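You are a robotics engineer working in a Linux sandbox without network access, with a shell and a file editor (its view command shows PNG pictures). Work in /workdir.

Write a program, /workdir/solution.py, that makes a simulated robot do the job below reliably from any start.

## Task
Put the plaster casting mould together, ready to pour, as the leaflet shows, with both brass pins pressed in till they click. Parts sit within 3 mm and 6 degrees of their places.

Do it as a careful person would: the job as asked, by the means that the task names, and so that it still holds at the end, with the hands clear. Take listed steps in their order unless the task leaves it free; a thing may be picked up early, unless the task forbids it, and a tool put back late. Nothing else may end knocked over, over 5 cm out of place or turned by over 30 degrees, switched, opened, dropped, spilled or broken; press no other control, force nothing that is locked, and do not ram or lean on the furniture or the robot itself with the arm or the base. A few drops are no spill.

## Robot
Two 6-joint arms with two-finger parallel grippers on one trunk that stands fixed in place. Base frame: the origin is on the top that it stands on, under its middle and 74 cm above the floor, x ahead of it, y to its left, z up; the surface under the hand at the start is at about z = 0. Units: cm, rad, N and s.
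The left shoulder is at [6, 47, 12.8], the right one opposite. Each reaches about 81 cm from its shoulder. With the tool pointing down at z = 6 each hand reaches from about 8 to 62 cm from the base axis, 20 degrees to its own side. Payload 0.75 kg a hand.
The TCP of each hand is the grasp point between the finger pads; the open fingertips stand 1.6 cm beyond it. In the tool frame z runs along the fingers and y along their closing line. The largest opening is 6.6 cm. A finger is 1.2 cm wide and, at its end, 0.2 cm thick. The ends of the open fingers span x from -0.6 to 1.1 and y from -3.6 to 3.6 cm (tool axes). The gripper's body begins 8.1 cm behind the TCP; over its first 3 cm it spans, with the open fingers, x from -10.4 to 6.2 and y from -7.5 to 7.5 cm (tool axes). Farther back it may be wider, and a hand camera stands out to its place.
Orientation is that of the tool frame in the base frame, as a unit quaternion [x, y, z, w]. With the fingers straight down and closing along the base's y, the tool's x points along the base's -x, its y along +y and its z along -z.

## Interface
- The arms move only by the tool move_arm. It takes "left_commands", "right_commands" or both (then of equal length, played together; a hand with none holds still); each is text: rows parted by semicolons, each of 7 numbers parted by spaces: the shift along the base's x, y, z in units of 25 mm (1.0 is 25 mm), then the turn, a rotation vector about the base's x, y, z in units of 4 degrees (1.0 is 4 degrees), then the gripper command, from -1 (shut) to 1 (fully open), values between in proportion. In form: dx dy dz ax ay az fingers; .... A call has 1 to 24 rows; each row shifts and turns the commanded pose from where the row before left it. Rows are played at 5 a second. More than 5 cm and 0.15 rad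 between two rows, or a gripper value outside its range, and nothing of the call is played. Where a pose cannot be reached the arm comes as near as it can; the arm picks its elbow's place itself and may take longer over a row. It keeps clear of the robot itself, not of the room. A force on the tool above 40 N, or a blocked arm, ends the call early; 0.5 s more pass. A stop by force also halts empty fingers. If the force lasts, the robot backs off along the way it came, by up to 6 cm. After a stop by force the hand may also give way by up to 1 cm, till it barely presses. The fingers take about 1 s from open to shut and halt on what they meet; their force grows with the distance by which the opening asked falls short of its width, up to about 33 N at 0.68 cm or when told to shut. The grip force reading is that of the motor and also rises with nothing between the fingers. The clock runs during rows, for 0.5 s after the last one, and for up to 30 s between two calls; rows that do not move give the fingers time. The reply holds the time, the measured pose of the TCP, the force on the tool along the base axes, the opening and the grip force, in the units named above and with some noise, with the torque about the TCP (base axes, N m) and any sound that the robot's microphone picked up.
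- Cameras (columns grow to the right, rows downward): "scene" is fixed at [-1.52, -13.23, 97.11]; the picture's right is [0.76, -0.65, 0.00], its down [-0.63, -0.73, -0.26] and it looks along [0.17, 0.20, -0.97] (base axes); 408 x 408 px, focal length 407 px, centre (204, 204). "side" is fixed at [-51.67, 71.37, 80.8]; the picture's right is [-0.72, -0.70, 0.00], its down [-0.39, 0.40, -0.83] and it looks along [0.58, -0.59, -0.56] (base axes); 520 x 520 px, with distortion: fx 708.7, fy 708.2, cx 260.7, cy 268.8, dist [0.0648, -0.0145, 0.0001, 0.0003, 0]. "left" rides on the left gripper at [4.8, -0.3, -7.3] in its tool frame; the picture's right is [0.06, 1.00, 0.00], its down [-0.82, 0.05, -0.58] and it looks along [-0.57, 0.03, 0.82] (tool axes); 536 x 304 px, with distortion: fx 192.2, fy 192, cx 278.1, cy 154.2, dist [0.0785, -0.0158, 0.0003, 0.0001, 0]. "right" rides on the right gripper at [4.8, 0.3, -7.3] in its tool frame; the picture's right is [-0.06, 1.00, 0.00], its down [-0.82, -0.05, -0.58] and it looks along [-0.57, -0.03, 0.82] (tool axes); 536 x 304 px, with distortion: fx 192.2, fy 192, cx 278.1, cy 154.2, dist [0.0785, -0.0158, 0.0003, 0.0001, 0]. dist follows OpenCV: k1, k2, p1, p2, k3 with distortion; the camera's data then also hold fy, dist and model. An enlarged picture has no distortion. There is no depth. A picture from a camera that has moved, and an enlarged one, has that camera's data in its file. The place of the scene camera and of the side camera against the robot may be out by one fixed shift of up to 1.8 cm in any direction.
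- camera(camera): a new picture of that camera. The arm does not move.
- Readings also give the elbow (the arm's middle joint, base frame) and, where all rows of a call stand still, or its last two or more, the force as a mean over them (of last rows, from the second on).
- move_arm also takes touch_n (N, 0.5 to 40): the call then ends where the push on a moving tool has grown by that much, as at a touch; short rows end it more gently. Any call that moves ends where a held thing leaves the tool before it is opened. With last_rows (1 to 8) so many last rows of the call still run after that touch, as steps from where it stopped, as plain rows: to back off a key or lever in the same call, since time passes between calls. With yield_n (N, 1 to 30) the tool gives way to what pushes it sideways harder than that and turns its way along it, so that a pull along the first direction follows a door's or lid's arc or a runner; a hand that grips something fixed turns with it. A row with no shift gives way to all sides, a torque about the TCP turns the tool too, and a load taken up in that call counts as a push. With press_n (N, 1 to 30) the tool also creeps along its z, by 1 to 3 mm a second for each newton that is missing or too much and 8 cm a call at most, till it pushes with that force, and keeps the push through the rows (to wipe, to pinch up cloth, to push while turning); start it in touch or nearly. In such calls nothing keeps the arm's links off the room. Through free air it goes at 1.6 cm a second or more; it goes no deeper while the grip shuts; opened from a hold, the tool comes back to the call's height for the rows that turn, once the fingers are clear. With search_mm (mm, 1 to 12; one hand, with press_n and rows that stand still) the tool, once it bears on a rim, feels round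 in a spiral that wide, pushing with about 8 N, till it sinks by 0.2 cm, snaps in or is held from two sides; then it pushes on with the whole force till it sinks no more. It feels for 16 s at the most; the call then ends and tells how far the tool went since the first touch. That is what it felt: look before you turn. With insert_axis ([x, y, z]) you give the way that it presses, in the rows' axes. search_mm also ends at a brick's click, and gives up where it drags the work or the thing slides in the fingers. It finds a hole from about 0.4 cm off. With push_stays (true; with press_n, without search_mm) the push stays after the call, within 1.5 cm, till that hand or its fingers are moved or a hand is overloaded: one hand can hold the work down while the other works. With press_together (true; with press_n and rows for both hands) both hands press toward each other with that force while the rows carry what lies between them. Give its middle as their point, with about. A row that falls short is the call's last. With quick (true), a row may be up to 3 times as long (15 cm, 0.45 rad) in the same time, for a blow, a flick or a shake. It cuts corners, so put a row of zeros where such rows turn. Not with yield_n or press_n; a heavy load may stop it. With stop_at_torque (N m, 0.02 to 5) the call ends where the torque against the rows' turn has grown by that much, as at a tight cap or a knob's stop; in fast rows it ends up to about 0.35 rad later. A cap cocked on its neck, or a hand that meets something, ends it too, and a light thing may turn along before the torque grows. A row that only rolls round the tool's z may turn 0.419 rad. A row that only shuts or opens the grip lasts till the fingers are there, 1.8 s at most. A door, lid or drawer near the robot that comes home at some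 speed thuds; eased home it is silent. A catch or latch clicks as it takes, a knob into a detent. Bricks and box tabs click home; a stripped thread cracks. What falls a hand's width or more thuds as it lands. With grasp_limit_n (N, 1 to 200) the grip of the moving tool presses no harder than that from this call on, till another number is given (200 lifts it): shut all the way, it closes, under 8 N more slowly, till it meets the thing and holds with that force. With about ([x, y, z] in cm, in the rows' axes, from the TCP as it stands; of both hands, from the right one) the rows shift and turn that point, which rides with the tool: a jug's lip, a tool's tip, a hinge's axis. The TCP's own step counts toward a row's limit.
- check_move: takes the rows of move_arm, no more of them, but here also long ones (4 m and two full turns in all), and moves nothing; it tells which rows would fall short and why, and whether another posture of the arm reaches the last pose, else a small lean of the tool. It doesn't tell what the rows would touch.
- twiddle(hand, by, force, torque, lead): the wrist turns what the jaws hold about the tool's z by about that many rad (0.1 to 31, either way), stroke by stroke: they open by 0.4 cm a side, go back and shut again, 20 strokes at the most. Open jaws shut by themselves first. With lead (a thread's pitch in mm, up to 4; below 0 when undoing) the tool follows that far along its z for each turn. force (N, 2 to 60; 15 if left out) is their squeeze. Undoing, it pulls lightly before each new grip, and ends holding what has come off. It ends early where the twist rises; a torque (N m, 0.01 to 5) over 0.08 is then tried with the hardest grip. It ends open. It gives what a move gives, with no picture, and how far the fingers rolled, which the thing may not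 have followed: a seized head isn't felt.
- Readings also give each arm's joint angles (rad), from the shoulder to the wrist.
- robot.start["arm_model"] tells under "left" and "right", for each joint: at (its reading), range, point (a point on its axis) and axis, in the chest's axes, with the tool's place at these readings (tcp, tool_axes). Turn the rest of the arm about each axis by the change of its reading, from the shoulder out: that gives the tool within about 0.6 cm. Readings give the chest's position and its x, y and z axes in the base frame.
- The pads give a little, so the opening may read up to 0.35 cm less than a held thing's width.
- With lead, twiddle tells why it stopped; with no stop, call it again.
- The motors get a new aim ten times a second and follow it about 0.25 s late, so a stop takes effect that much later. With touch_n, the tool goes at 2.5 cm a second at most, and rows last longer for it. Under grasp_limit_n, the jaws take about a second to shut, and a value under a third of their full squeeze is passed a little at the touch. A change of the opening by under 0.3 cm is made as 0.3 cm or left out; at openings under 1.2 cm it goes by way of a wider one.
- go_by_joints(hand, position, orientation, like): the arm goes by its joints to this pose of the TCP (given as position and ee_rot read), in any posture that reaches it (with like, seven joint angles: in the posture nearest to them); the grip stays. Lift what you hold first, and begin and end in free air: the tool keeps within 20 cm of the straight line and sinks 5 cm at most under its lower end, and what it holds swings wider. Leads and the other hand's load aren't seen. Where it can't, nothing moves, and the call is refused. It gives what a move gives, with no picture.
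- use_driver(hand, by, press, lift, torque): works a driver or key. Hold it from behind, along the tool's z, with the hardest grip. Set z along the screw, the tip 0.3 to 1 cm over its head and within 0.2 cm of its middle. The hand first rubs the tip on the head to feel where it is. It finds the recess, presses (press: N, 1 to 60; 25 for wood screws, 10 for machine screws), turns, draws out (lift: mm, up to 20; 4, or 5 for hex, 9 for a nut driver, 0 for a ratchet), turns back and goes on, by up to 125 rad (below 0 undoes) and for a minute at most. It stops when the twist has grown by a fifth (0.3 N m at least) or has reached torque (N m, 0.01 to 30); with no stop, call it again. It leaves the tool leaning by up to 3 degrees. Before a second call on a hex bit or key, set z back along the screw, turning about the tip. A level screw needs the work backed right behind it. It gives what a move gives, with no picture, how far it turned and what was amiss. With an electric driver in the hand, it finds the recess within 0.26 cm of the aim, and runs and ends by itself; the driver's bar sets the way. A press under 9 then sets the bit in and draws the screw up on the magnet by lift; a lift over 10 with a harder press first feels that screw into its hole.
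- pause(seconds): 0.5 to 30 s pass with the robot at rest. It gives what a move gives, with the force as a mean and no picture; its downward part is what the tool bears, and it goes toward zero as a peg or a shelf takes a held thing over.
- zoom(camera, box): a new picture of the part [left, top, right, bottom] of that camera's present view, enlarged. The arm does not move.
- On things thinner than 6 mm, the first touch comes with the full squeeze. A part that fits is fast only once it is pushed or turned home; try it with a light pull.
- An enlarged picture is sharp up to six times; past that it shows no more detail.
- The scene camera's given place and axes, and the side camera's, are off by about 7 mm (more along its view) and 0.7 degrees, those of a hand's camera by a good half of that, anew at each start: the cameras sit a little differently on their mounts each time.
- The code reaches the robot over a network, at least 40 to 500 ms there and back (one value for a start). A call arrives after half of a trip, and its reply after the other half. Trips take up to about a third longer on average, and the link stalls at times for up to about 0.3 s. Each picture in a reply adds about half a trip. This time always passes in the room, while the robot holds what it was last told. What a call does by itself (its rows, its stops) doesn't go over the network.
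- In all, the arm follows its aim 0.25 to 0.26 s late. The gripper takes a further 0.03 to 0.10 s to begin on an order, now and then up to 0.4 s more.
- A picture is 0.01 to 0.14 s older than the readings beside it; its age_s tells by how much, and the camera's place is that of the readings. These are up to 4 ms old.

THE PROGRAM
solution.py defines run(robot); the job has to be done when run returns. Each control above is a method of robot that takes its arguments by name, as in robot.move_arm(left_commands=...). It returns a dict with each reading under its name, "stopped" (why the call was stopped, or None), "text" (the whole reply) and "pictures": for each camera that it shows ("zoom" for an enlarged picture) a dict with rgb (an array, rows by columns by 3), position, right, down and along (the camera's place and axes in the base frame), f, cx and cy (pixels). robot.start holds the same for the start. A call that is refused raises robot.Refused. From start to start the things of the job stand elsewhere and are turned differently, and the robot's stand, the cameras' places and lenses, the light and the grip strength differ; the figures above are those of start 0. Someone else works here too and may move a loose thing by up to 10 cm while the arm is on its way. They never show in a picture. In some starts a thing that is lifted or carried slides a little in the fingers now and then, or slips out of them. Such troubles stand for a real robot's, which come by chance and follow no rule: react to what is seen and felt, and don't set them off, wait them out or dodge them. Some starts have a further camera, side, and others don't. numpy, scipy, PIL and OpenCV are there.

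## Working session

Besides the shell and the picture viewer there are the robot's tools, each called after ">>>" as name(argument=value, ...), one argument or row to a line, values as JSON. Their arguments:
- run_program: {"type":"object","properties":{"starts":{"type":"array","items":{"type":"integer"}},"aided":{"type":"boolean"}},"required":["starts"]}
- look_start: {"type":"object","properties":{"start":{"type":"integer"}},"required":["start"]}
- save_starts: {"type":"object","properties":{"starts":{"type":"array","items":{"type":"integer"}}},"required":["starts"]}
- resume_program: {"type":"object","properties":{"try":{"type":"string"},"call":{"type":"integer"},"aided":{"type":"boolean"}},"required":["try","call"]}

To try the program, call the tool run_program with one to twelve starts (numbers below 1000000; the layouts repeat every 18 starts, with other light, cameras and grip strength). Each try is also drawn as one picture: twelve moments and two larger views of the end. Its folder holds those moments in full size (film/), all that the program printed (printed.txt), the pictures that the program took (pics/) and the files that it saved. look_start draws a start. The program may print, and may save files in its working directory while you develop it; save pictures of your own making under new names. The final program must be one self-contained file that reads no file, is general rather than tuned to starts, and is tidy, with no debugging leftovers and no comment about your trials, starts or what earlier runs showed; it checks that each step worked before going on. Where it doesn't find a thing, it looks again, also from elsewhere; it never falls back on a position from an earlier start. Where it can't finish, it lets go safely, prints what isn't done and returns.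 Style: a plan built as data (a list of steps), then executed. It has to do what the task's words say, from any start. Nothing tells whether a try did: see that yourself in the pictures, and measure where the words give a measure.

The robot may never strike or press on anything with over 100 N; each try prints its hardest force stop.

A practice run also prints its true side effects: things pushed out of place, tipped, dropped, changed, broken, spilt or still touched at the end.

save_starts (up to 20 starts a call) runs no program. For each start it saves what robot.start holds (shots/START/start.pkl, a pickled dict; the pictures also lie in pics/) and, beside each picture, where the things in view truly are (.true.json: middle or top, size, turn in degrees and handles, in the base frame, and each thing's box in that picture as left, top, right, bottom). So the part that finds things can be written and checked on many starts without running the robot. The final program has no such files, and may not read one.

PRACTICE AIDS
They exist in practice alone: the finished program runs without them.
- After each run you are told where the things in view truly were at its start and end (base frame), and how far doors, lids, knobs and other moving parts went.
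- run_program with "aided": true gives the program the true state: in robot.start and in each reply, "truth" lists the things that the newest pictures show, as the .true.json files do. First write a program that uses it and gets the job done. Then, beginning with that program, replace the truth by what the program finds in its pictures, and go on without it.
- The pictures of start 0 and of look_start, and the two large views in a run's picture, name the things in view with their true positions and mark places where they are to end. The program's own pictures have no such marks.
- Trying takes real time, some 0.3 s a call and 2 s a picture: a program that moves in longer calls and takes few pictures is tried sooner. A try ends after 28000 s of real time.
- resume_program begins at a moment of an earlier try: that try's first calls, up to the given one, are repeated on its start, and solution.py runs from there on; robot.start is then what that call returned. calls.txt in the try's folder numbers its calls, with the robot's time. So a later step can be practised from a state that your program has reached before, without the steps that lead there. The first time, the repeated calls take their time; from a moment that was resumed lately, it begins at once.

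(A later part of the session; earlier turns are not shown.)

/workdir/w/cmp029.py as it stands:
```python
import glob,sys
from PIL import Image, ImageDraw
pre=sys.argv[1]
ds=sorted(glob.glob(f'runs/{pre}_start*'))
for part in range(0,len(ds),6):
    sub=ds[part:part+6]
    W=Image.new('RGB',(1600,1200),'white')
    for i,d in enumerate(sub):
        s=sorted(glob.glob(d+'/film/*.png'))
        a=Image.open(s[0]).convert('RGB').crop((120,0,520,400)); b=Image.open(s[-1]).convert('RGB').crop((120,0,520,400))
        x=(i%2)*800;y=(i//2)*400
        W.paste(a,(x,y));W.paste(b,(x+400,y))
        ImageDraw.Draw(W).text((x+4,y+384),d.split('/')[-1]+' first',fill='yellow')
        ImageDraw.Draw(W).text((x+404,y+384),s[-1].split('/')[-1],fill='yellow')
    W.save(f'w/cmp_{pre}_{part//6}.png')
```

>>> run_program(
  starts=[360,361,362,363,364,365,366,367,368,369,374,375],
)

```text
start 360: the program ran to its end; ended at 1017 s after 618 calls; force stops 0; side effects: none; picture: runs/032_start360/film.png
truly, at the start (base frame, cm): mould foot middle [15.0, -2.5, 2.6], turned -90.0 degrees; mould half middle [2.0, -26.5, 5.7], turned 174.0 degrees; seam clamp middle [24.5, 30.1, 3.2], turned 95.0 degrees; mould half middle [8.8, 26.5, 6.3], turned 166.0 degrees; seam clamp middle [29.7, 31.4, 3.2], turned -23.0 degrees; plaster collar middle [31.4, -20.7, 2.8], turned 38.0 degrees; slip funnel middle [33.7, -13.1, 1.8], turned 148.0 degrees; locating pin middle [20.8, -15.5, 1.8], turned 113.0 degrees; locating pin middle [25.1, -14.4, 1.8], turned -145.0 degrees; mould leaflet middle [49.2, 3.8, 13.3], turned -85.0 degrees; mould ware board middle [19.0, -2.5, 1.9], turned -90.0 degrees; blue towel middle [37.7, 44.1, 1.9], its own corners [[43.4, 52.3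, 0.1], [48.4, 37.6, 0.2], [38.8, 36.6, 2.9], [26.3, 48.1, 0.1]], 25% lying open
truly, at the end (base frame, cm): mould foot middle [15.0, -2.4, 2.6], turned -90.0 degrees; mould half middle [15.1, 1.2, 9.1], turned 90.0 degrees; seam clamp middle [20.2, -2.3, 7.8], turned -90.0 degrees; mould half middle [15.1, -5.8, 9.1], turned -90.0 degrees; seam clamp middle [10.0, -2.4, 7.8], turned 90.0 degrees; plaster collar middle [15.1, -2.2, 15.1], turned -72.0 degrees; slip funnel middle [15.2, -2.3, 17.1], turned -57.0 degrees; locating pin middle [15.0, -7.8, 4.6], turned -76.0 degrees; locating pin middle [15.0, 3.0, 4.6], turned 119.0 degrees; teal t-shirt middle [31.8, -51.5, 3.5], its own corners (two of the hem, then the upper outer ends) [[23.8, -50.9, 0.2], [31.7, -48.9, 0.1], [33.6, -61.3, 0.1], [25.8, -44.1, 0.3]], the middle of its top edge [41.1, -56.7, 0.2], 18% lying open; blue towel middle [37.7, 44.1, 1.9], its own corners [[43.4, 52.3, 0.1], [48.4, 37.6, 0.2], [38.8, 36.6, 2.9], [26.3, 48.1, 0.1]], 25% lying open; folded teal t-shirt middle [15.5, -76.8, 3.1], turned -89.0 degrees; folded teal t-shirt middle [16.4, -76.3, 1.0], turned -91.0 degrees
Looking afresh, since the right arm was stopped: stopped in row 3 (right hand): the held thing left the tool; the commanded pose is now the measured one
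Looking afresh, since the left arm was stopped: stopped in row 7 (left hand): the held thing left the tool; the commanded pose is now the measured one
The mould is together and ready to pour.

start 361: the program ran to its end; ended at 1907 s after 933 calls; force stops 0; side effects: none; picture: runs/032_start361/film.png
truly, at the start (base frame, cm): mould foot middle [15.0, -2.5, 2.6], turned -90.0 degrees; mould half middle [3.4, -26.1, 5.8], turned -134.0 degrees; seam clamp middle [2.8, 24.1, 1.6], turned 26.0 degrees; mould half middle [5.4, 15.9, 6.3], turned -65.0 degrees; seam clamp middle [24.2, 21.6, 3.2], turned -9.0 degrees; plaster collar middle [26.1, -18.8, 2.8], turned -171.0 degrees; slip funnel middle [29.2, -26.2, 3.6], turned -174.0 degrees; locating pin middle [24.8, 3.2, 1.8], turned -95.0 degrees; locating pin middle [31.4, -18.1, 1.8], turned 111.0 degrees; mould leaflet middle [45.2, -7.2, 13.3], turned -91.0 degrees; mould ware board middle [19.0, -2.5, 1.9], turned -90.0 degrees; blue towel middle [37.7, 44.1, 1.9], its own corners [[43.4, 52.3, 0.1], [48.4, 37.6, 0.2], [38.8, 36.6, 2.9], [26.3, 48.1, 0.1]], 25% lying open
truly, at the end (base frame, cm): mould foot middle [15.0, -2.5, 2.6], turned -90.0 degrees; mould half middle [15.0, 1.1, 9.1], turned 90.0 degrees; seam clamp middle [20.1, -2.4, 7.8], turned -90.0 degrees; mould half middle [15.0, -5.9, 9.1], turned -90.0 degrees; seam clamp middle [9.8, -2.4, 7.8], turned -90.0 degrees; plaster collar middle [15.0, -2.4, 15.1], turned 134.0 degrees; slip funnel middle [15.0, -2.3, 17.1], turned -125.0 degrees; locating pin middle [15.0, 2.9, 4.6], turned 15.0 degrees; locating pin middle [15.0, -7.9, 4.6], turned -93.0 degrees; teal t-shirt middle [31.8, -51.5, 3.5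], its own corners (two of the hem, then the upper outer ends) [[23.8, -50.9, 0.2], [31.7, -48.9, 0.1], [33.6, -61.3, 0.1], [25.8, -44.1, 0.3]], the middle of its top edge [41.1, -56.7, 0.2], 18% lying open; blue towel middle [37.7, 44.1, 1.9], its own corners [[43.4, 52.3, 0.1], [48.4, 37.6, 0.2], [38.8, 36.6, 2.9], [26.3, 48.1, 0.1]], 25% lying open; folded teal t-shirt middle [15.5, -76.8, 3.1], turned -89.0 degrees; folded teal t-shirt middle [16.4, -76.3, 1.0], turned -91.0 degrees
Looking afresh, since the first pin does not go in
Looking afresh, since the right arm was stopped: stopped in row 7 (right hand): the held thing left the tool; the commanded pose is now the measured one
The mould is together and ready to pour.

start 362: the program ran to its end; ended at 1085 s after 656 calls; force stops 0; side effects: none; picture: runs/032_start362/film.png
truly, at the start (base frame, cm): mould foot middle [15.0, -2.5, 2.6], turned -90.0 degrees; mould half middle [4.6, -23.0, 6.1], turned 37.0 degrees; seam clamp middle [28.9, 28.7, 3.2], turned -174.0 degrees; mould half middle [3.9, 21.7, 6.0], turned -87.0 degrees; seam clamp middle [20.2, 27.2, 3.2], turned -130.0 degrees; plaster collar middle [30.6, -25.8, 2.8], turned 13.0 degrees; slip funnel middle [18.5, -22.0, 3.6], turned 67.0 degrees; locating pin middle [28.7, -14.1, 1.8], turned 101.0 degrees; locating pin middle [26.1, -6.0, 1.8], turned -128.0 degrees; mould leaflet middle [49.3, 9.6, 13.3], turned -90.0 degrees; mould ware board middle [19.0, -2.5, 1.9], turned -90.0 degrees; blue towel middle [37.7, 44.1, 1.9], its own corners [[43.4, 52.3, 0.1], [48.4, 37.6, 0.2], [38.8, 36.6, 2.9], [26.3, 48.1, 0.1]], 25% lying open
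truly, at the end (base frame, cm): mould foot middle [15.0, -2.5, 2.6], turned -90.0 degrees; mould half middle [15.0, 1.0, 9.1], turned 89.0 degrees; seam clamp middle [10.0, -2.5, 7.8], turned -90.0 degrees; mould half middle [14.9, -6.0, 9.1], turned -91.0 degrees; seam clamp middle [20.3, -2.6, 7.8], turned -90.0 degrees; plaster collar middle [15.0, -2.4, 15.1], turned 179.0 degrees; slip funnel middle [14.9, -2.5, 17.1], turned 68.0 degrees; locating pin middle [15.0, -7.9, 4.6], turned -33.0 degrees; locating pin middle [15.0, 2.9, 4.6], turned 45.0 degrees; teal t-shirt middle [31.8, -51.5, 3.5], its own corners (two of the hem, then the upper outer ends) [[23.8, -50.9, 0.2], [31.7, -48.9, 0.1], [33.6, -61.3, 0.1], [25.8, -44.1, 0.3]], the middle of its top edge [41.1, -56.7, 0.2], 18% lying open; blue towel middle [37.7, 44.1, 1.9], its own corners [[43.4, 52.3, 0.1], [48.4, 37.6, 0.2], [38.8, 36.6, 2.9], [26.3, 48.1, 0.1]], 25% lying open
Looking afresh, since the pin is not where it was thought to be
The mould is together and ready to pour.

start 363: the program ran to its end; ended at 972 s after 615 calls; force stops 0; side effects: none; picture: runs/032_start363/film.png
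truly, at the start (base frame, cm): mould foot middle [15.0, -2.5, 2.6], turned -90.0 degrees; mould half middle [10.1, -27.1, 6.3], turned -30.0 degrees; seam clamp middle [30.0, 33.5, 2.0], turned -68.0 degrees; mould half middle [14.8, 26.3, 6.3], turned 145.0 degrees; seam clamp middle [28.2, 24.8, 3.2], turned -82.0 degrees; plaster collar middle [33.5, -3.5, 2.4], turned 82.0 degrees; slip funnel middle [29.0, -26.1, 3.6], turned -161.0 degrees; locating pin middle [13.4, -12.6, 1.8], turned 161.0 degrees; locating pin middle [16.0, -16.4, 1.8], turned 175.0 degrees; mould leaflet middle [49.6, 2.7, 13.3], turned -89.0 degrees; mould ware board middle [19.0, -2.5, 1.9], turned -90.0 degrees; blue towel middle [37.7, 44.1, 1.9], its own corners [[43.4, 52.3, 0.1], [48.4, 37.6, 0.2], [38.8, 36.6, 2.9], [26.3, 48.1, 0.1]], 25% lying open
truly, at the end (base frame, cm): mould foot middle [15.0, -2.5, 2.6], turned -90.0 degrees; mould half middle [14.9, -6.0, 9.1], turned -90.0 degrees; seam clamp middle [20.1, -2.5, 7.8], turned 90.0 degrees; mould half middle [15.0, 1.0, 9.1], turned 90.0 degrees; seam clamp middle [9.8, -2.5, 7.8], turned 90.0 degrees; plaster collar middle [15.0, -2.4, 15.1], turned -172.0 degrees; slip funnel middle [15.0, -2.4, 17.1], turned 121.0 degrees; locating pin middle [15.0, -7.9, 4.6], turned -3.0 degrees; locating pin middle [15.0, 2.9, 4.6], turned 31.0 degrees; teal t-shirt middle [31.8, -51.5, 3.5], its own corners (two of the hem, then the upper outer ends) [[23.8, -50.9, 0.2], [31.7, -48.9, 0.1], [33.6, -61.3, 0.1], [25.8, -44.1, 0.3]], the middle of its top edge [41.1, -56.7, 0.2], 18% lying open; blue towel middle [37.7, 44.1, 1.9], its own corners [[43.4, 52.3, 0.1], [48.4, 37.6, 0.2], [38.8, 36.6, 2.9], [26.3, 48.1, 0.1]],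 25% lying open; folded teal t-shirt middle [15.5, -76.8, 3.1], turned -89.0 degrees; folded teal t-shirt middle [16.4, -76.3, 1.0], turned -91.0 degrees
Looking afresh, since the right arm was stopped: stopped in row 9 (right hand): the held thing left the tool; the commanded pose is now the measured one
The mould is together and ready to pour.

start 364: the program ran to its end; ended at 1092 s after 684 calls; force stops 0; side effects: none; picture: runs/032_start364/film.png
truly, at the start (base frame, cm): mould foot middle [15.6, -11.3, 2.6], turned -91.0 degrees; mould half middle [14.0, -25.0, 6.3], turned -90.0 degrees; seam clamp middle [7.2, 25.9, 3.2], turned -175.0 degrees; mould half middle [17.3, 25.5, 6.3], turned 130.0 degrees; seam clamp middle [31.8, 34.2, 1.6], turned -4.0 degrees; plaster collar middle [29.7, -19.5, 2.8], turned -96.0 degrees; slip funnel middle [27.5, -11.0, 4.2], turned -90.0 degrees; locating pin middle [19.4, 3.9, 1.8], turned 138.0 degrees; locating pin middle [8.1, 0.2, 1.8], turned -167.0 degrees; mould leaflet middle [49.2, 3.4, 13.3], turned -87.0 degrees; mould ware board middle [19.0, -2.5, 1.9], turned -90.0 degrees; blue towel middle [37.7, 44.1, 1.9], its own corners [[43.4, 52.3, 0.1], [48.4, 37.6, 0.2], [38.8, 36.6, 2.9], [26.3, 48.1, 0.1]], 25% lying open
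truly, at the end (base frame, cm): mould foot middle [15.6, -11.2, 2.6], turned -91.0 degrees; mould half middle [15.7, -7.7, 9.1], turned 88.0 degrees; seam clamp middle [10.5, -11.1, 7.8], turned -91.0 degrees; mould half middle [15.5, -14.6, 9.1], turned -92.0 degrees; seam clamp middle [20.8, -11.3, 7.8], turned 88.0 degrees; plaster collar middle [15.6, -11.1, 15.1], turned -12.0 degrees; slip funnel middle [15.6, -11.2, 17.1], turned 144.0 degrees; locating pin middle [15.7, -5.8, 4.6], turned 18.0 degrees; locating pin middle [15.4, -16.6, 4.6], turned -9.0 degrees; teal t-shirt middle [31.8, -51.5, 3.5], its own corners (two of the hem, then the upper outer ends) [[23.8, -50.9, 0.2], [31.7, -48.9, 0.1], [33.6, -61.3, 0.1], [25.8, -44.1, 0.3]], the middle of its top edge [41.1, -56.7, 0.2], 18% lying open; blue towel middle [37.7, 44.1, 1.9], its own corners [[43.4, 52.3, 0.1], [48.4, 37.6, 0.2], [38.8, 36.6, 2.9], [26.3, 48.1, 0.1]], 25% lying open
Looking afresh, since the right arm was stopped: stopped in row 9 (right hand): the held thing left the tool; the commanded pose is now the measured one
The mould is together and ready to pour.

start 365: the program ran to its end; ended at 1025 s after 659 calls; force stops 0; side effects: none; picture: runs/032_start365/film.png
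truly, at the start (base frame, cm): mould foot middle [16.6, -12.5, 2.6], turned 1.0 degrees; mould half middle [15.0, -24.8, 6.3], turned -90.0 degrees; seam clamp middle [22.0, 14.7, 3.2], turned 43.0 degrees; mould half middle [18.5, 26.8, 6.3], turned 120.0 degrees; seam clamp middle [9.4, 14.0, 3.2], turned 31.0 degrees; plaster collar middle [28.3, -26.9, 2.8], turned 145.0 degrees; slip funnel middle [31.9, -15.2, 3.6], turned -111.0 degrees; locating pin middle [18.2, -0.3, 1.8], turned -161.0 degrees; locating pin middle [25.2, -3.7, 1.8], turned 163.0 degrees; mould leaflet middle [48.8, -2.5, 13.3], turned -84.0 degrees; mould ware board middle [20.0, -2.3, 1.9], turned -90.0 degrees; teal t-shirt middle [31.8, -51.5, 3.5], its own corners (two of the hem, then the upper outer ends) [[23.8, -50.9, 0.2], [31.7, -48.9, 0.1], [33.6, -61.3, 0.1], [25.8, -44.1, 0.3]], the middle of its top edge [41.1, -56.7, 0.2], 18% lying open; blue towel middle [37.7, 44.1, 1.9], its own corners [[43.4, 52.3, 0.1], [48.4, 37.6, 0.2], [38.8, 36.6, 2.9], [26.3, 48.1, 0.1]], 25% lying open
truly, at the end (base frame, cm): mould foot middle [16.6, -12.5, 2.6], turned 2.0 degrees; mould half middle [13.1, -12.6, 9.1], turned -178.0 degrees; seam clamp middle [16.8, -17.7, 7.8], turned 2.0 degrees; mould half middle [20.1, -12.3, 9.1], turned 2.0 degrees; seam clamp middle [16.4, -7.4, 7.8], turned 3.0 degrees; plaster collar middle [16.5, -12.4, 15.1], turned 41.0 degrees; slip funnel middle [16.5, -12.3, 17.1], turned -168.0 degrees; locating pin middle [11.2, -12.6, 4.6], turned 41.0 degrees; locating pin middle [22.0, -12.3, 4.6], turned 104.0 degrees; teal t-shirt middle [31.8, -51.5, 3.5], its own corners (two of the hem, then the upper outer ends) [[23.8, -50.9, 0.2], [31.7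, -48.9, 0.1], [33.6, -61.3, 0.1], [25.8, -44.1, 0.3]], the middle of its top edge [41.1, -56.7, 0.2], 18% lying open; blue towel middle [37.7, 44.1, 1.9], its own corners [[43.4, 52.3, 0.1], [48.4, 37.6, 0.2], [38.8, 36.6, 2.9], [26.3, 48.1, 0.1]], 25% lying open; folded teal t-shirt middle [15.5, -76.8, 3.1], turned -89.0 degrees; folded teal t-shirt middle [16.4, -76.3, 1.0], turned -91.0 degrees
The mould is together and ready to pour.

start 366: the program ran to its end; ended at 1896 s after 914 calls; force stops 0; side effects: none; picture: runs/032_start366/film.png
truly, at the start (base frame, cm): mould foot middle [55.5, -7.8, 2.6], turned 90.0 degrees; mould half middle [61.3, 8.2, 6.3], turned -128.0 degrees; seam clamp middle [41.6, -26.2, 3.2], turned -166.0 degrees; mould half middle [61.0, -32.7, 6.3], turned -152.0 degrees; seam clamp middle [39.9, -47.0, 0.9], turned -25.0 degrees; plaster collar middle [46.2, 10.2, 2.8], turned 0.0 degrees; slip funnel middle [39.3, -14.1, 3.6], turned 19.0 degrees; locating pin middle [35.4, -14.0, 0.6], turned 63.0 degrees; locating pin middle [43.9, 16.3, 1.8], turned 39.0 degrees; mould leaflet middle [22.6, -2.5, 13.3], turned 91.0 degrees; mould ware board middle [51.5, -7.8, 1.9], turned 90.0 degrees; blue towel middle [32.3, -54.2, 1.9], its own corners [[26.6, -62.3, 0.1], [21.6, -47.6, 0.2], [31.1, -46.7, 2.8], [43.7, -58.5, 0.1]], 26% lying open
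truly, at the end (base frame, cm): mould foot middle [55.4, -7.9, 2.6], turned 90.0 degrees; mould half middle [61.3, 8.2, 6.3], turned -128.0 degrees; seam clamp middle [41.6, -26.2, 3.2], turned -166.0 degrees; mould half middle [61.0, -32.7, 6.3], turned -152.0 degrees; seam clamp middle [39.9, -47.0, 0.9], turned -25.0 degrees; plaster collar middle [46.2, 10.2, 2.8], turned 0.0 degrees; slip funnel middle [49.4, -33.5, 3.6], turned 86.0 degrees; locating pin middle [55.4, -2.5, 4.6], turned 135.0 degrees; locating pin middle [46.8, 10.1, 5.0], turned 110.0 degrees; blue towel middle [32.3, -54.2, 1.9], its own corners [[26.6, -62.3, 0.1], [21.6, -47.6, 0.2], [31.1, -46.7, 2.8], [43.7, -58.5, 0.1]], 26% lying open; teal t-shirt middle [38.2, 41.5, 3.5], its own corners (two of the hem, then the upper outer ends) [[46.2, 40.9, 0.2], [38.3, 38.9, 0.1], [36.4, 51.3, 0.1], [44.2, 34.1, 0.3]], the middle of its top edge [28.9, 46.7, 0.2], 18% lying open; folded teal t-shirt middle [54.6, 66.8, 3.1], turned 91.0 degrees; folded teal t-shirt middle [53.7, 66.3, 1.0], turned 89.0 degrees
Looking afresh, since the left arm was stopped: stopped in row 6 (left hand): the held thing left the tool; the commanded pose is now the measured one
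Looking afresh, since the second pin is not to be found
Looking afresh, since no way was found to bring the second pin
Looking afresh, since no way was found to bring the second pin
Looking afresh, since no way was found to bring the second pin
Looking afresh, since the pin is not where it was thought to be
Looking afresh, since no way was found to bring the second pin
Looking afresh, since no way was found to bring the second pin
Looking afresh, since the second pin is not to be found
Looking afresh, since the pin seems to have been moved
Looking afresh, since the pin is not where it was thought to be
Looking afresh, since the second pin is not to be found
Looking afresh, since the second pin is not to be found
Looking afresh, since no way was found to bring the second pin
Looking afresh, since no way was found to bring the second pin
Looking afresh, since no way was found to bring the second pin
Looking afresh, since the second pin is not to be found
Giving up: no way was found to bring the second pin
Not done: second pin, first half, second half, first clamp, second clamp, collar, funnel

start 367: the program ran to its end; ended at 1388 s after 694 calls; force stops 0; side effects: none; picture: runs/032_start367/film.png
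truly, at the start (base frame, cm): mould foot middle [55.8, -6.4, 2.6], turned 89.0 degrees; mould half middle [69.2, 11.7, 5.6], turned -59.0 degrees; seam clamp middle [52.8, -22.8, 3.2], turned -52.0 degrees; mould half middle [63.7, -30.4, 6.3], turned -88.0 degrees; seam clamp middle [39.7, -44.5, 1.6], turned -84.0 degrees; plaster collar middle [52.8, 7.6, 2.8], turned 3.0 degrees; slip funnel middle [41.4, 9.0, 3.6], turned -98.0 degrees; locating pin middle [46.7, -11.7, 1.8], turned -23.0 degrees; locating pin middle [42.2, -13.2, 3.4], turned 89.0 degrees; mould leaflet middle [24.5, -1.0, 13.3], turned 83.0 degrees; mould ware board middle [51.8, -6.3, 1.9], turned 89.0 degrees; blue towel middle [32.2, -54.1, 1.9], its own corners [[26.6, -62.3, 0.1], [21.6, -47.6, 0.2], [31.2, -46.6, 2.9], [43.7, -58.1, 0.1]], 25% lying open; teal t-shirt middle [38.2, 41.5, 3.5], its own corners (two of the hem, then the upper outer ends) [[46.2, 40.9, 0.2], [38.3, 38.9, 0.1], [36.4, 51.3, 0.1], [44.2, 34.1, 0.3]], the middle of its top edge [28.9, 46.7, 0.2], 18% lying open
truly, at the end (base frame, cm): mould foot middle [55.8, -6.4, 2.6], turned 89.0 degrees; mould half middle [55.7, -9.8, 9.1], turned -91.0 degrees; seam clamp middle [50.7, -6.2, 7.8], turned -91.0 degrees; mould half middle [55.8, -2.8, 9.1], turned 89.0 degrees; seam clamp middle [60.9, -6.4, 7.8], turned 88.0 degrees; plaster collar middle [55.8, -6.3, 15.1], turned 33.0 degrees; slip funnel middle [55.8, -6.3, 17.1], turned -159.0 degrees; locating pin middle [55.7, -11.8, 4.6], turned -152.0 degrees; locating pin middle [55.8, -1.0, 4.6], turned 30.0 degrees; blue towel middle [32.2, -54.1, 1.9], its own corners [[26.6, -62.3, 0.1], [21.6, -47.6, 0.2], [31.2, -46.6, 2.9], [43.7, -58.1, 0.1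]], 25% lying open; teal t-shirt middle [38.2, 41.5, 3.5], its own corners (two of the hem, then the upper outer ends) [[46.2, 40.9, 0.2], [38.3, 38.9, 0.1], [36.4, 51.3, 0.1], [44.2, 34.1, 0.3]], the middle of its top edge [28.9, 46.7, 0.2], 18% lying open
The mould is together and ready to pour.

start 368: the program ran to its end; ended at 1127 s after 713 calls; force stops 0; side effects: none; picture: runs/032_start368/film.png
truly, at the start (base frame, cm): mould foot middle [15.0, -2.5, 2.6], turned -90.0 degrees; mould half middle [6.3, -18.1, 6.3], turned -128.0 degrees; seam clamp middle [20.6, 14.6, 3.2], turned 41.0 degrees; mould half middle [7.3, 25.9, 6.3], turned 50.0 degrees; seam clamp middle [26.6, 32.8, 2.0], turned -175.0 degrees; plaster collar middle [21.3, -23.5, 2.8], turned 73.0 degrees; slip funnel middle [29.1, -6.4, 3.6], turned 114.0 degrees; locating pin middle [20.4, -14.2, 1.8], turned 143.0 degrees; locating pin middle [25.1, 0.1, 1.8], turned -148.0 degrees; mould leaflet middle [46.8, -6.2, 13.3], turned -96.0 degrees; mould ware board middle [19.0, -2.5, 1.9], turned -90.0 degrees; blue towel middle [37.7, 44.1, 1.9], its own corners [[43.4, 52.3, 0.1], [48.4, 37.6, 0.2], [38.8, 36.6, 2.9], [26.3, 48.1, 0.1]], 25% lying open
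truly, at the end (base frame, cm): mould foot middle [15.0, -2.6, 2.6], turned -90.0 degrees; mould half middle [14.9, -6.0, 9.1], turned -90.0 degrees; seam clamp middle [20.0, -2.5, 7.8], turned -90.0 degrees; mould half middle [14.9, 1.0, 9.1], turned 90.0 degrees; seam clamp middle [9.8, -2.6, 7.8], turned 91.0 degrees; plaster collar middle [15.0, -2.5, 15.1], turned -109.0 degrees; slip funnel middle [14.9, -2.5, 17.1], turned -160.0 degrees; locating pin middle [15.0, 2.8, 4.6], turned -49.0 degrees; locating pin middle [15.0, -8.0, 4.6], turned 44.0 degrees; teal t-shirt middle [31.8, -51.5, 3.5], its own corners (two of the hem, then the upper outer ends) [[23.8, -50.9, 0.2], [31.7, -48.9, 0.1], [33.6, -61.3, 0.1], [25.8, -44.1, 0.3]], the middle of its top edge [41.1, -56.7, 0.2], 18% lying open; blue towel middle [37.7, 44.1, 1.9], its own corners [[43.4, 52.3, 0.1], [48.4, 37.6, 0.2], [38.8, 36.6, 2.9], [26.3, 48.1, 0.1]], 25% lying open; folded teal t-shirt middle [15.5, -76.8, 3.1], turned -89.0 degrees; folded teal t-shirt middle [16.4, -76.3, 1.0], turned -91.0 degrees
The mould is together and ready to pour.

start 369: the program ran to its end; ended at 1126 s after 692 calls; force stops 0; side effects: none; picture: runs/032_start369/film.png
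truly, at the start (base frame, cm): mould foot middle [56.9, -7.4, 2.6], turned 88.0 degrees; mould half middle [65.3, 17.4, 6.3], turned 0.0 degrees; seam clamp middle [40.6, -38.0, 3.2], turned -16.0 degrees; mould half middle [46.4, -29.0, 6.3], turned -134.0 degrees; seam clamp middle [59.5, -39.9, 3.2], turned -164.0 degrees; plaster collar middle [67.8, 5.1, 2.4], turned 95.0 degrees; slip funnel middle [50.6, 12.4, 3.6], turned -4.0 degrees; locating pin middle [41.1, 14.9, 1.8], turned 44.0 degrees; locating pin middle [39.0, -3.7, 0.6], turned 177.0 degrees; folded teal t-shirt middle [54.6, 66.8, 3.1], turned 91.0 degrees; folded teal t-shirt middle [53.7, 66.3, 1.0], turned 89.0 degrees; teal t-shirt middle [38.2, 41.5, 3.5], its own corners (two of the hem, then the upper outer ends) [[46.2, 40.9, 0.2], [38.3, 38.9, 0.1], [36.4, 51.3, 0.1], [44.2, 34.1, 0.3]], the middle of its top edge [28.9, 46.7, 0.2], 18% lying open; blue towel middle [32.2, -54.1, 1.9], its own corners [[26.6, -62.3, 0.1], [21.6, -47.6, 0.2], [31.2, -46.6, 2.9], [43.7, -58.1, 0.1]], 25% lying open; mould ware board middle [52.9, -7.2, 1.9], turned 88.0 degrees; mould leaflet middle [23.0, 2.0, 13.3], turned 90.0 degrees
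truly, at the end (base frame, cm): mould foot middle [56.9, -7.3, 2.6], turned 88.0 degrees; mould half middle [56.8, -10.8, 9.1], turned -93.0 degrees; seam clamp middle [62.0, -7.6, 7.8], turned 89.0 degrees; mould half middle [57.1, -3.8, 9.1], turned 87.0 degrees; seam clamp middle [51.8, -7.0, 7.8], turned -93.0 degrees; plaster collar middle [56.9, -7.4, 15.1], turned 68.0 degrees; slip funnel middle [57.0, -7.3, 17.1], turned -77.0 degrees; locating pin middle [57.1, -1.9, 4.6], turned 104.0 degrees; locating pin middle [56.7, -12.7, 4.6], turned 138.0 degrees; blue towel middle [32.2, -54.1, 1.9], its own corners [[26.6, -62.3, 0.1], [21.6, -47.6, 0.2], [31.2, -46.6, 2.9], [43.7, -58.1, 0.1]], 25% lying open; folded teal t-shirt middle [54.6, 66.8, 3.1], turned 91.0 degrees; teal t-shirt middle [38.2, 41.5, 3.5], its own corners (two of the hem, then the upper outer ends) [[46.2, 40.9, 0.2], [38.3, 38.9, 0.1], [36.4, 51.3, 0.1], [44.2, 34.1, 0.3]], the middle of its top edge [28.9, 46.7, 0.2], 18% lying open; folded teal t-shirt middle [53.7, 66.3, 1.0], turned 89.0 degrees
The mould is together and ready to pour.

start 374: the program ran to its end; ended at 1141 s after 704 calls; force stops 0; side effects: none; picture: runs/032_start374/film.png
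truly, at the start (base frame, cm): mould foot middle [55.6, -8.0, 2.6], turned 90.0 degrees; mould half middle [61.6, 15.0, 6.3], turned -37.0 degrees; seam clamp middle [43.5, -38.8, 3.2], turned -117.0 degrees; mould half middle [52.9, -26.2, 6.3], turned 82.0 degrees; seam clamp middle [41.4, -29.4, 3.2], turned 47.0 degrees; plaster collar middle [43.0, 16.5, 2.8], turned -94.0 degrees; slip funnel middle [50.8, 12.3, 3.6], turned -85.0 degrees; locating pin middle [41.2, -3.8, 1.8], turned -71.0 degrees; locating pin middle [38.9, -7.1, 1.8], turned 38.0 degrees; mould leaflet middle [25.2, -0.6, 13.3], turned 90.0 degrees; mould ware board middle [51.6, -8.0, 1.9], turned 90.0 degrees; blue towel middle [32.3, -54.1, 1.9], its own corners [[26.6, -62.3, 0.1], [21.6, -47.6, 0.2], [31.2, -46.6, 2.9], [43.7, -58.1, 0.1]], 25% lying open; teal t-shirt middle [38.2, 41.5, 3.5], its own corners (two of the hem, then the upper outer ends) [[46.2, 40.9, 0.2], [38.3, 38.9, 0.1], [36.4, 51.3, 0.1], [44.2, 34.2, 0.3]], the middle of its top edge [28.9, 46.7, 0.2], 18% lying open
truly, at the end (base frame, cm): mould foot middle [55.6, -8.0, 2.6], turned 89.0 degrees; mould half middle [55.4, -11.5, 9.1], turned -90.0 degrees; seam clamp middle [50.3, -7.9, 7.8], turned 89.0 degrees; mould half middle [55.6, -4.4, 9.1], turned 89.0 degrees; seam clamp middle [60.8, -8.1, 7.8], turned 90.0 degrees; plaster collar middle [55.5, -7.9, 15.1], turned -33.0 degrees; slip funnel middle [55.5, -7.9, 17.1], turned -30.0 degrees; locating pin middle [55.7, -2.6, 4.6], turned -151.0 degrees; locating pin middle [55.5, -13.4, 4.6], turned 162.0 degrees; blue towel middle [32.3, -54.1, 1.9], its own corners [[26.6, -62.3, 0.1], [21.6, -47.6, 0.2], [31.2, -46.6, 2.9], [43.7, -58.1, 0.1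]], 25% lying open; teal t-shirt middle [38.2, 41.5, 3.5], its own corners (two of the hem, then the upper outer ends) [[46.2, 40.9, 0.2], [38.3, 38.9, 0.1], [36.4, 51.3, 0.1], [44.2, 34.2, 0.3]], the middle of its top edge [28.9, 46.7, 0.2], 18% lying open; folded teal t-shirt middle [54.5, 66.8, 3.1], turned 91.0 degrees; folded teal t-shirt middle [53.7, 66.3, 1.0], turned 89.0 degrees
Looking afresh, since the pin is not where it was thought to be
Looking afresh, since the right arm was stopped: stopped in row 4 (right hand): the held thing left the tool; the commanded pose is now the measured one
The mould is together and ready to pour.

start 375: the program ran to its end; ended at 2049 s after 960 calls; force stops 0; side effects: none; picture: runs/032_start375/film.png
truly, at the start (base frame, cm): mould foot middle [55.5, -8.7, 2.6], turned 87.0 degrees; mould half middle [57.6, 16.6, 6.3], turned 34.0 degrees; seam clamp middle [49.8, -26.8, 3.2], turned -97.0 degrees; mould half middle [60.2, -41.0, 6.3], turned -90.0 degrees; seam clamp middle [54.7, -31.2, 3.2], turned 58.0 degrees; plaster collar middle [62.0, 4.3, 2.8], turned -127.0 degrees; slip funnel middle [44.8, 7.0, 3.6], turned -162.0 degrees; locating pin middle [51.2, 1.6, 1.8], turned -35.0 degrees; locating pin middle [45.8, -11.5, 1.8], turned -44.0 degrees; mould leaflet middle [21.8, -11.6, 13.3], turned 99.0 degrees; mould ware board middle [51.5, -8.5, 1.9], turned 87.0 degrees; teal t-shirt middle [38.2, 41.5, 3.5], its own corners (two of the hem, then the upper outer ends) [[46.2, 40.9, 0.2], [38.3, 38.9, 0.1], [36.4, 51.3, 0.1], [44.2, 34.1, 0.3]], the middle of its top edge [28.9, 46.7, 0.2], 18% lying open; blue towel middle [32.2, -54.1, 1.9], its own corners [[26.6, -62.3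, 0.1], [21.6, -47.6, 0.2], [31.2, -46.6, 2.9], [43.7, -58.1, 0.1]], 25% lying open
truly, at the end (base frame, cm): mould foot middle [55.5, -8.7, 2.6], turned 87.0 degrees; mould half middle [55.3, -12.2, 9.1], turned -93.0 degrees; seam clamp middle [60.6, -9.0, 7.8], turned 87.0 degrees; mould half middle [55.7, -5.2, 9.1], turned 87.0 degrees; seam clamp middle [50.4, -8.5, 7.8], turned 86.0 degrees; plaster collar middle [55.6, -8.8, 15.1], turned -124.0 degrees; slip funnel middle [55.5, -8.8, 17.1], turned 145.0 degrees; locating pin middle [55.3, -14.1, 4.6], turned 120.0 degrees; locating pin middle [55.8, -3.3, 4.6], turned -109.0 degrees; blue towel middle [32.2, -54.1, 1.9], its own corners [[26.6, -62.3, 0.1], [21.6, -47.6, 0.2], [31.2, -46.6, 2.9], [43.7, -58.1, 0.1]], 25% lying open; folded teal t-shirt middle [54.6, 66.8, 3.1], turned 91.0 degrees; teal t-shirt middle [38.2, 41.5, 3.5], its own corners (two of the hem, then the upper outer ends) [[46.2, 40.9, 0.2], [38.3, 38.9, 0.1], [36.4, 51.3, 0.1], [44.2, 34.1, 0.3]], the middle of its top edge [28.9, 46.7, 0.2], 18% lying open; folded teal t-shirt middle [53.7, 66.3, 1.0], turned 89.0 degrees
Looking afresh, since the pin is not where it was thought to be
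Looking afresh, since the right arm was stopped: stopped in row 5 (right hand): the held thing left the tool; the commanded pose is now the measured one
Looking afresh, since the pin is not where it was thought to be
Looking afresh, since the half has slid in the right hand
Looking afresh, since the right arm was stopped: stopped in row 8 (right hand): the held thing left the tool; the commanded pose is now the measured one
The mould is together and ready to pour.
```

```bash
cd /workdir; cp solution.py w/final032.py; cp -r src src_032; python3 w/cmp029.py 032; ls runs/032_start366 runs/032_start366/film; ls runs/032_start366/pics | wc -l; ls runs/032_start366/pics | tail -30
```

```text
runs/032_start366:
calls.txt
film
film.png
pics
printed.txt
solution.py

runs/032_start366/film:
00_0s.png
01_74s.png
02_156s.png
03_242s.png
04_390s.png
05_546s.png
06_836s.png
07_987s.png
08_1183s.png
09_1381s.png
10_1715s.png
11_1896s.png
940
950_zoom.json
950_zoom.png
951_zoom.json
951_zoom.png
952_zoom.json
952_zoom.png
953_zoom.json
953_zoom.png
954_zoom.json
954_zoom.png
955_zoom.json
955_zoom.png
956_side.json
956_side.png
957_zoom.json
957_zoom.png
958_zoom.json
958_zoom.png
959_zoom.json
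959_zoom.png
960_zoom.json
960_zoom.png
961_zoom.json
961_zoom.png
963_right.json
963_right.png
964_right.json
964_right.png
965_right.json
965_right.png
```

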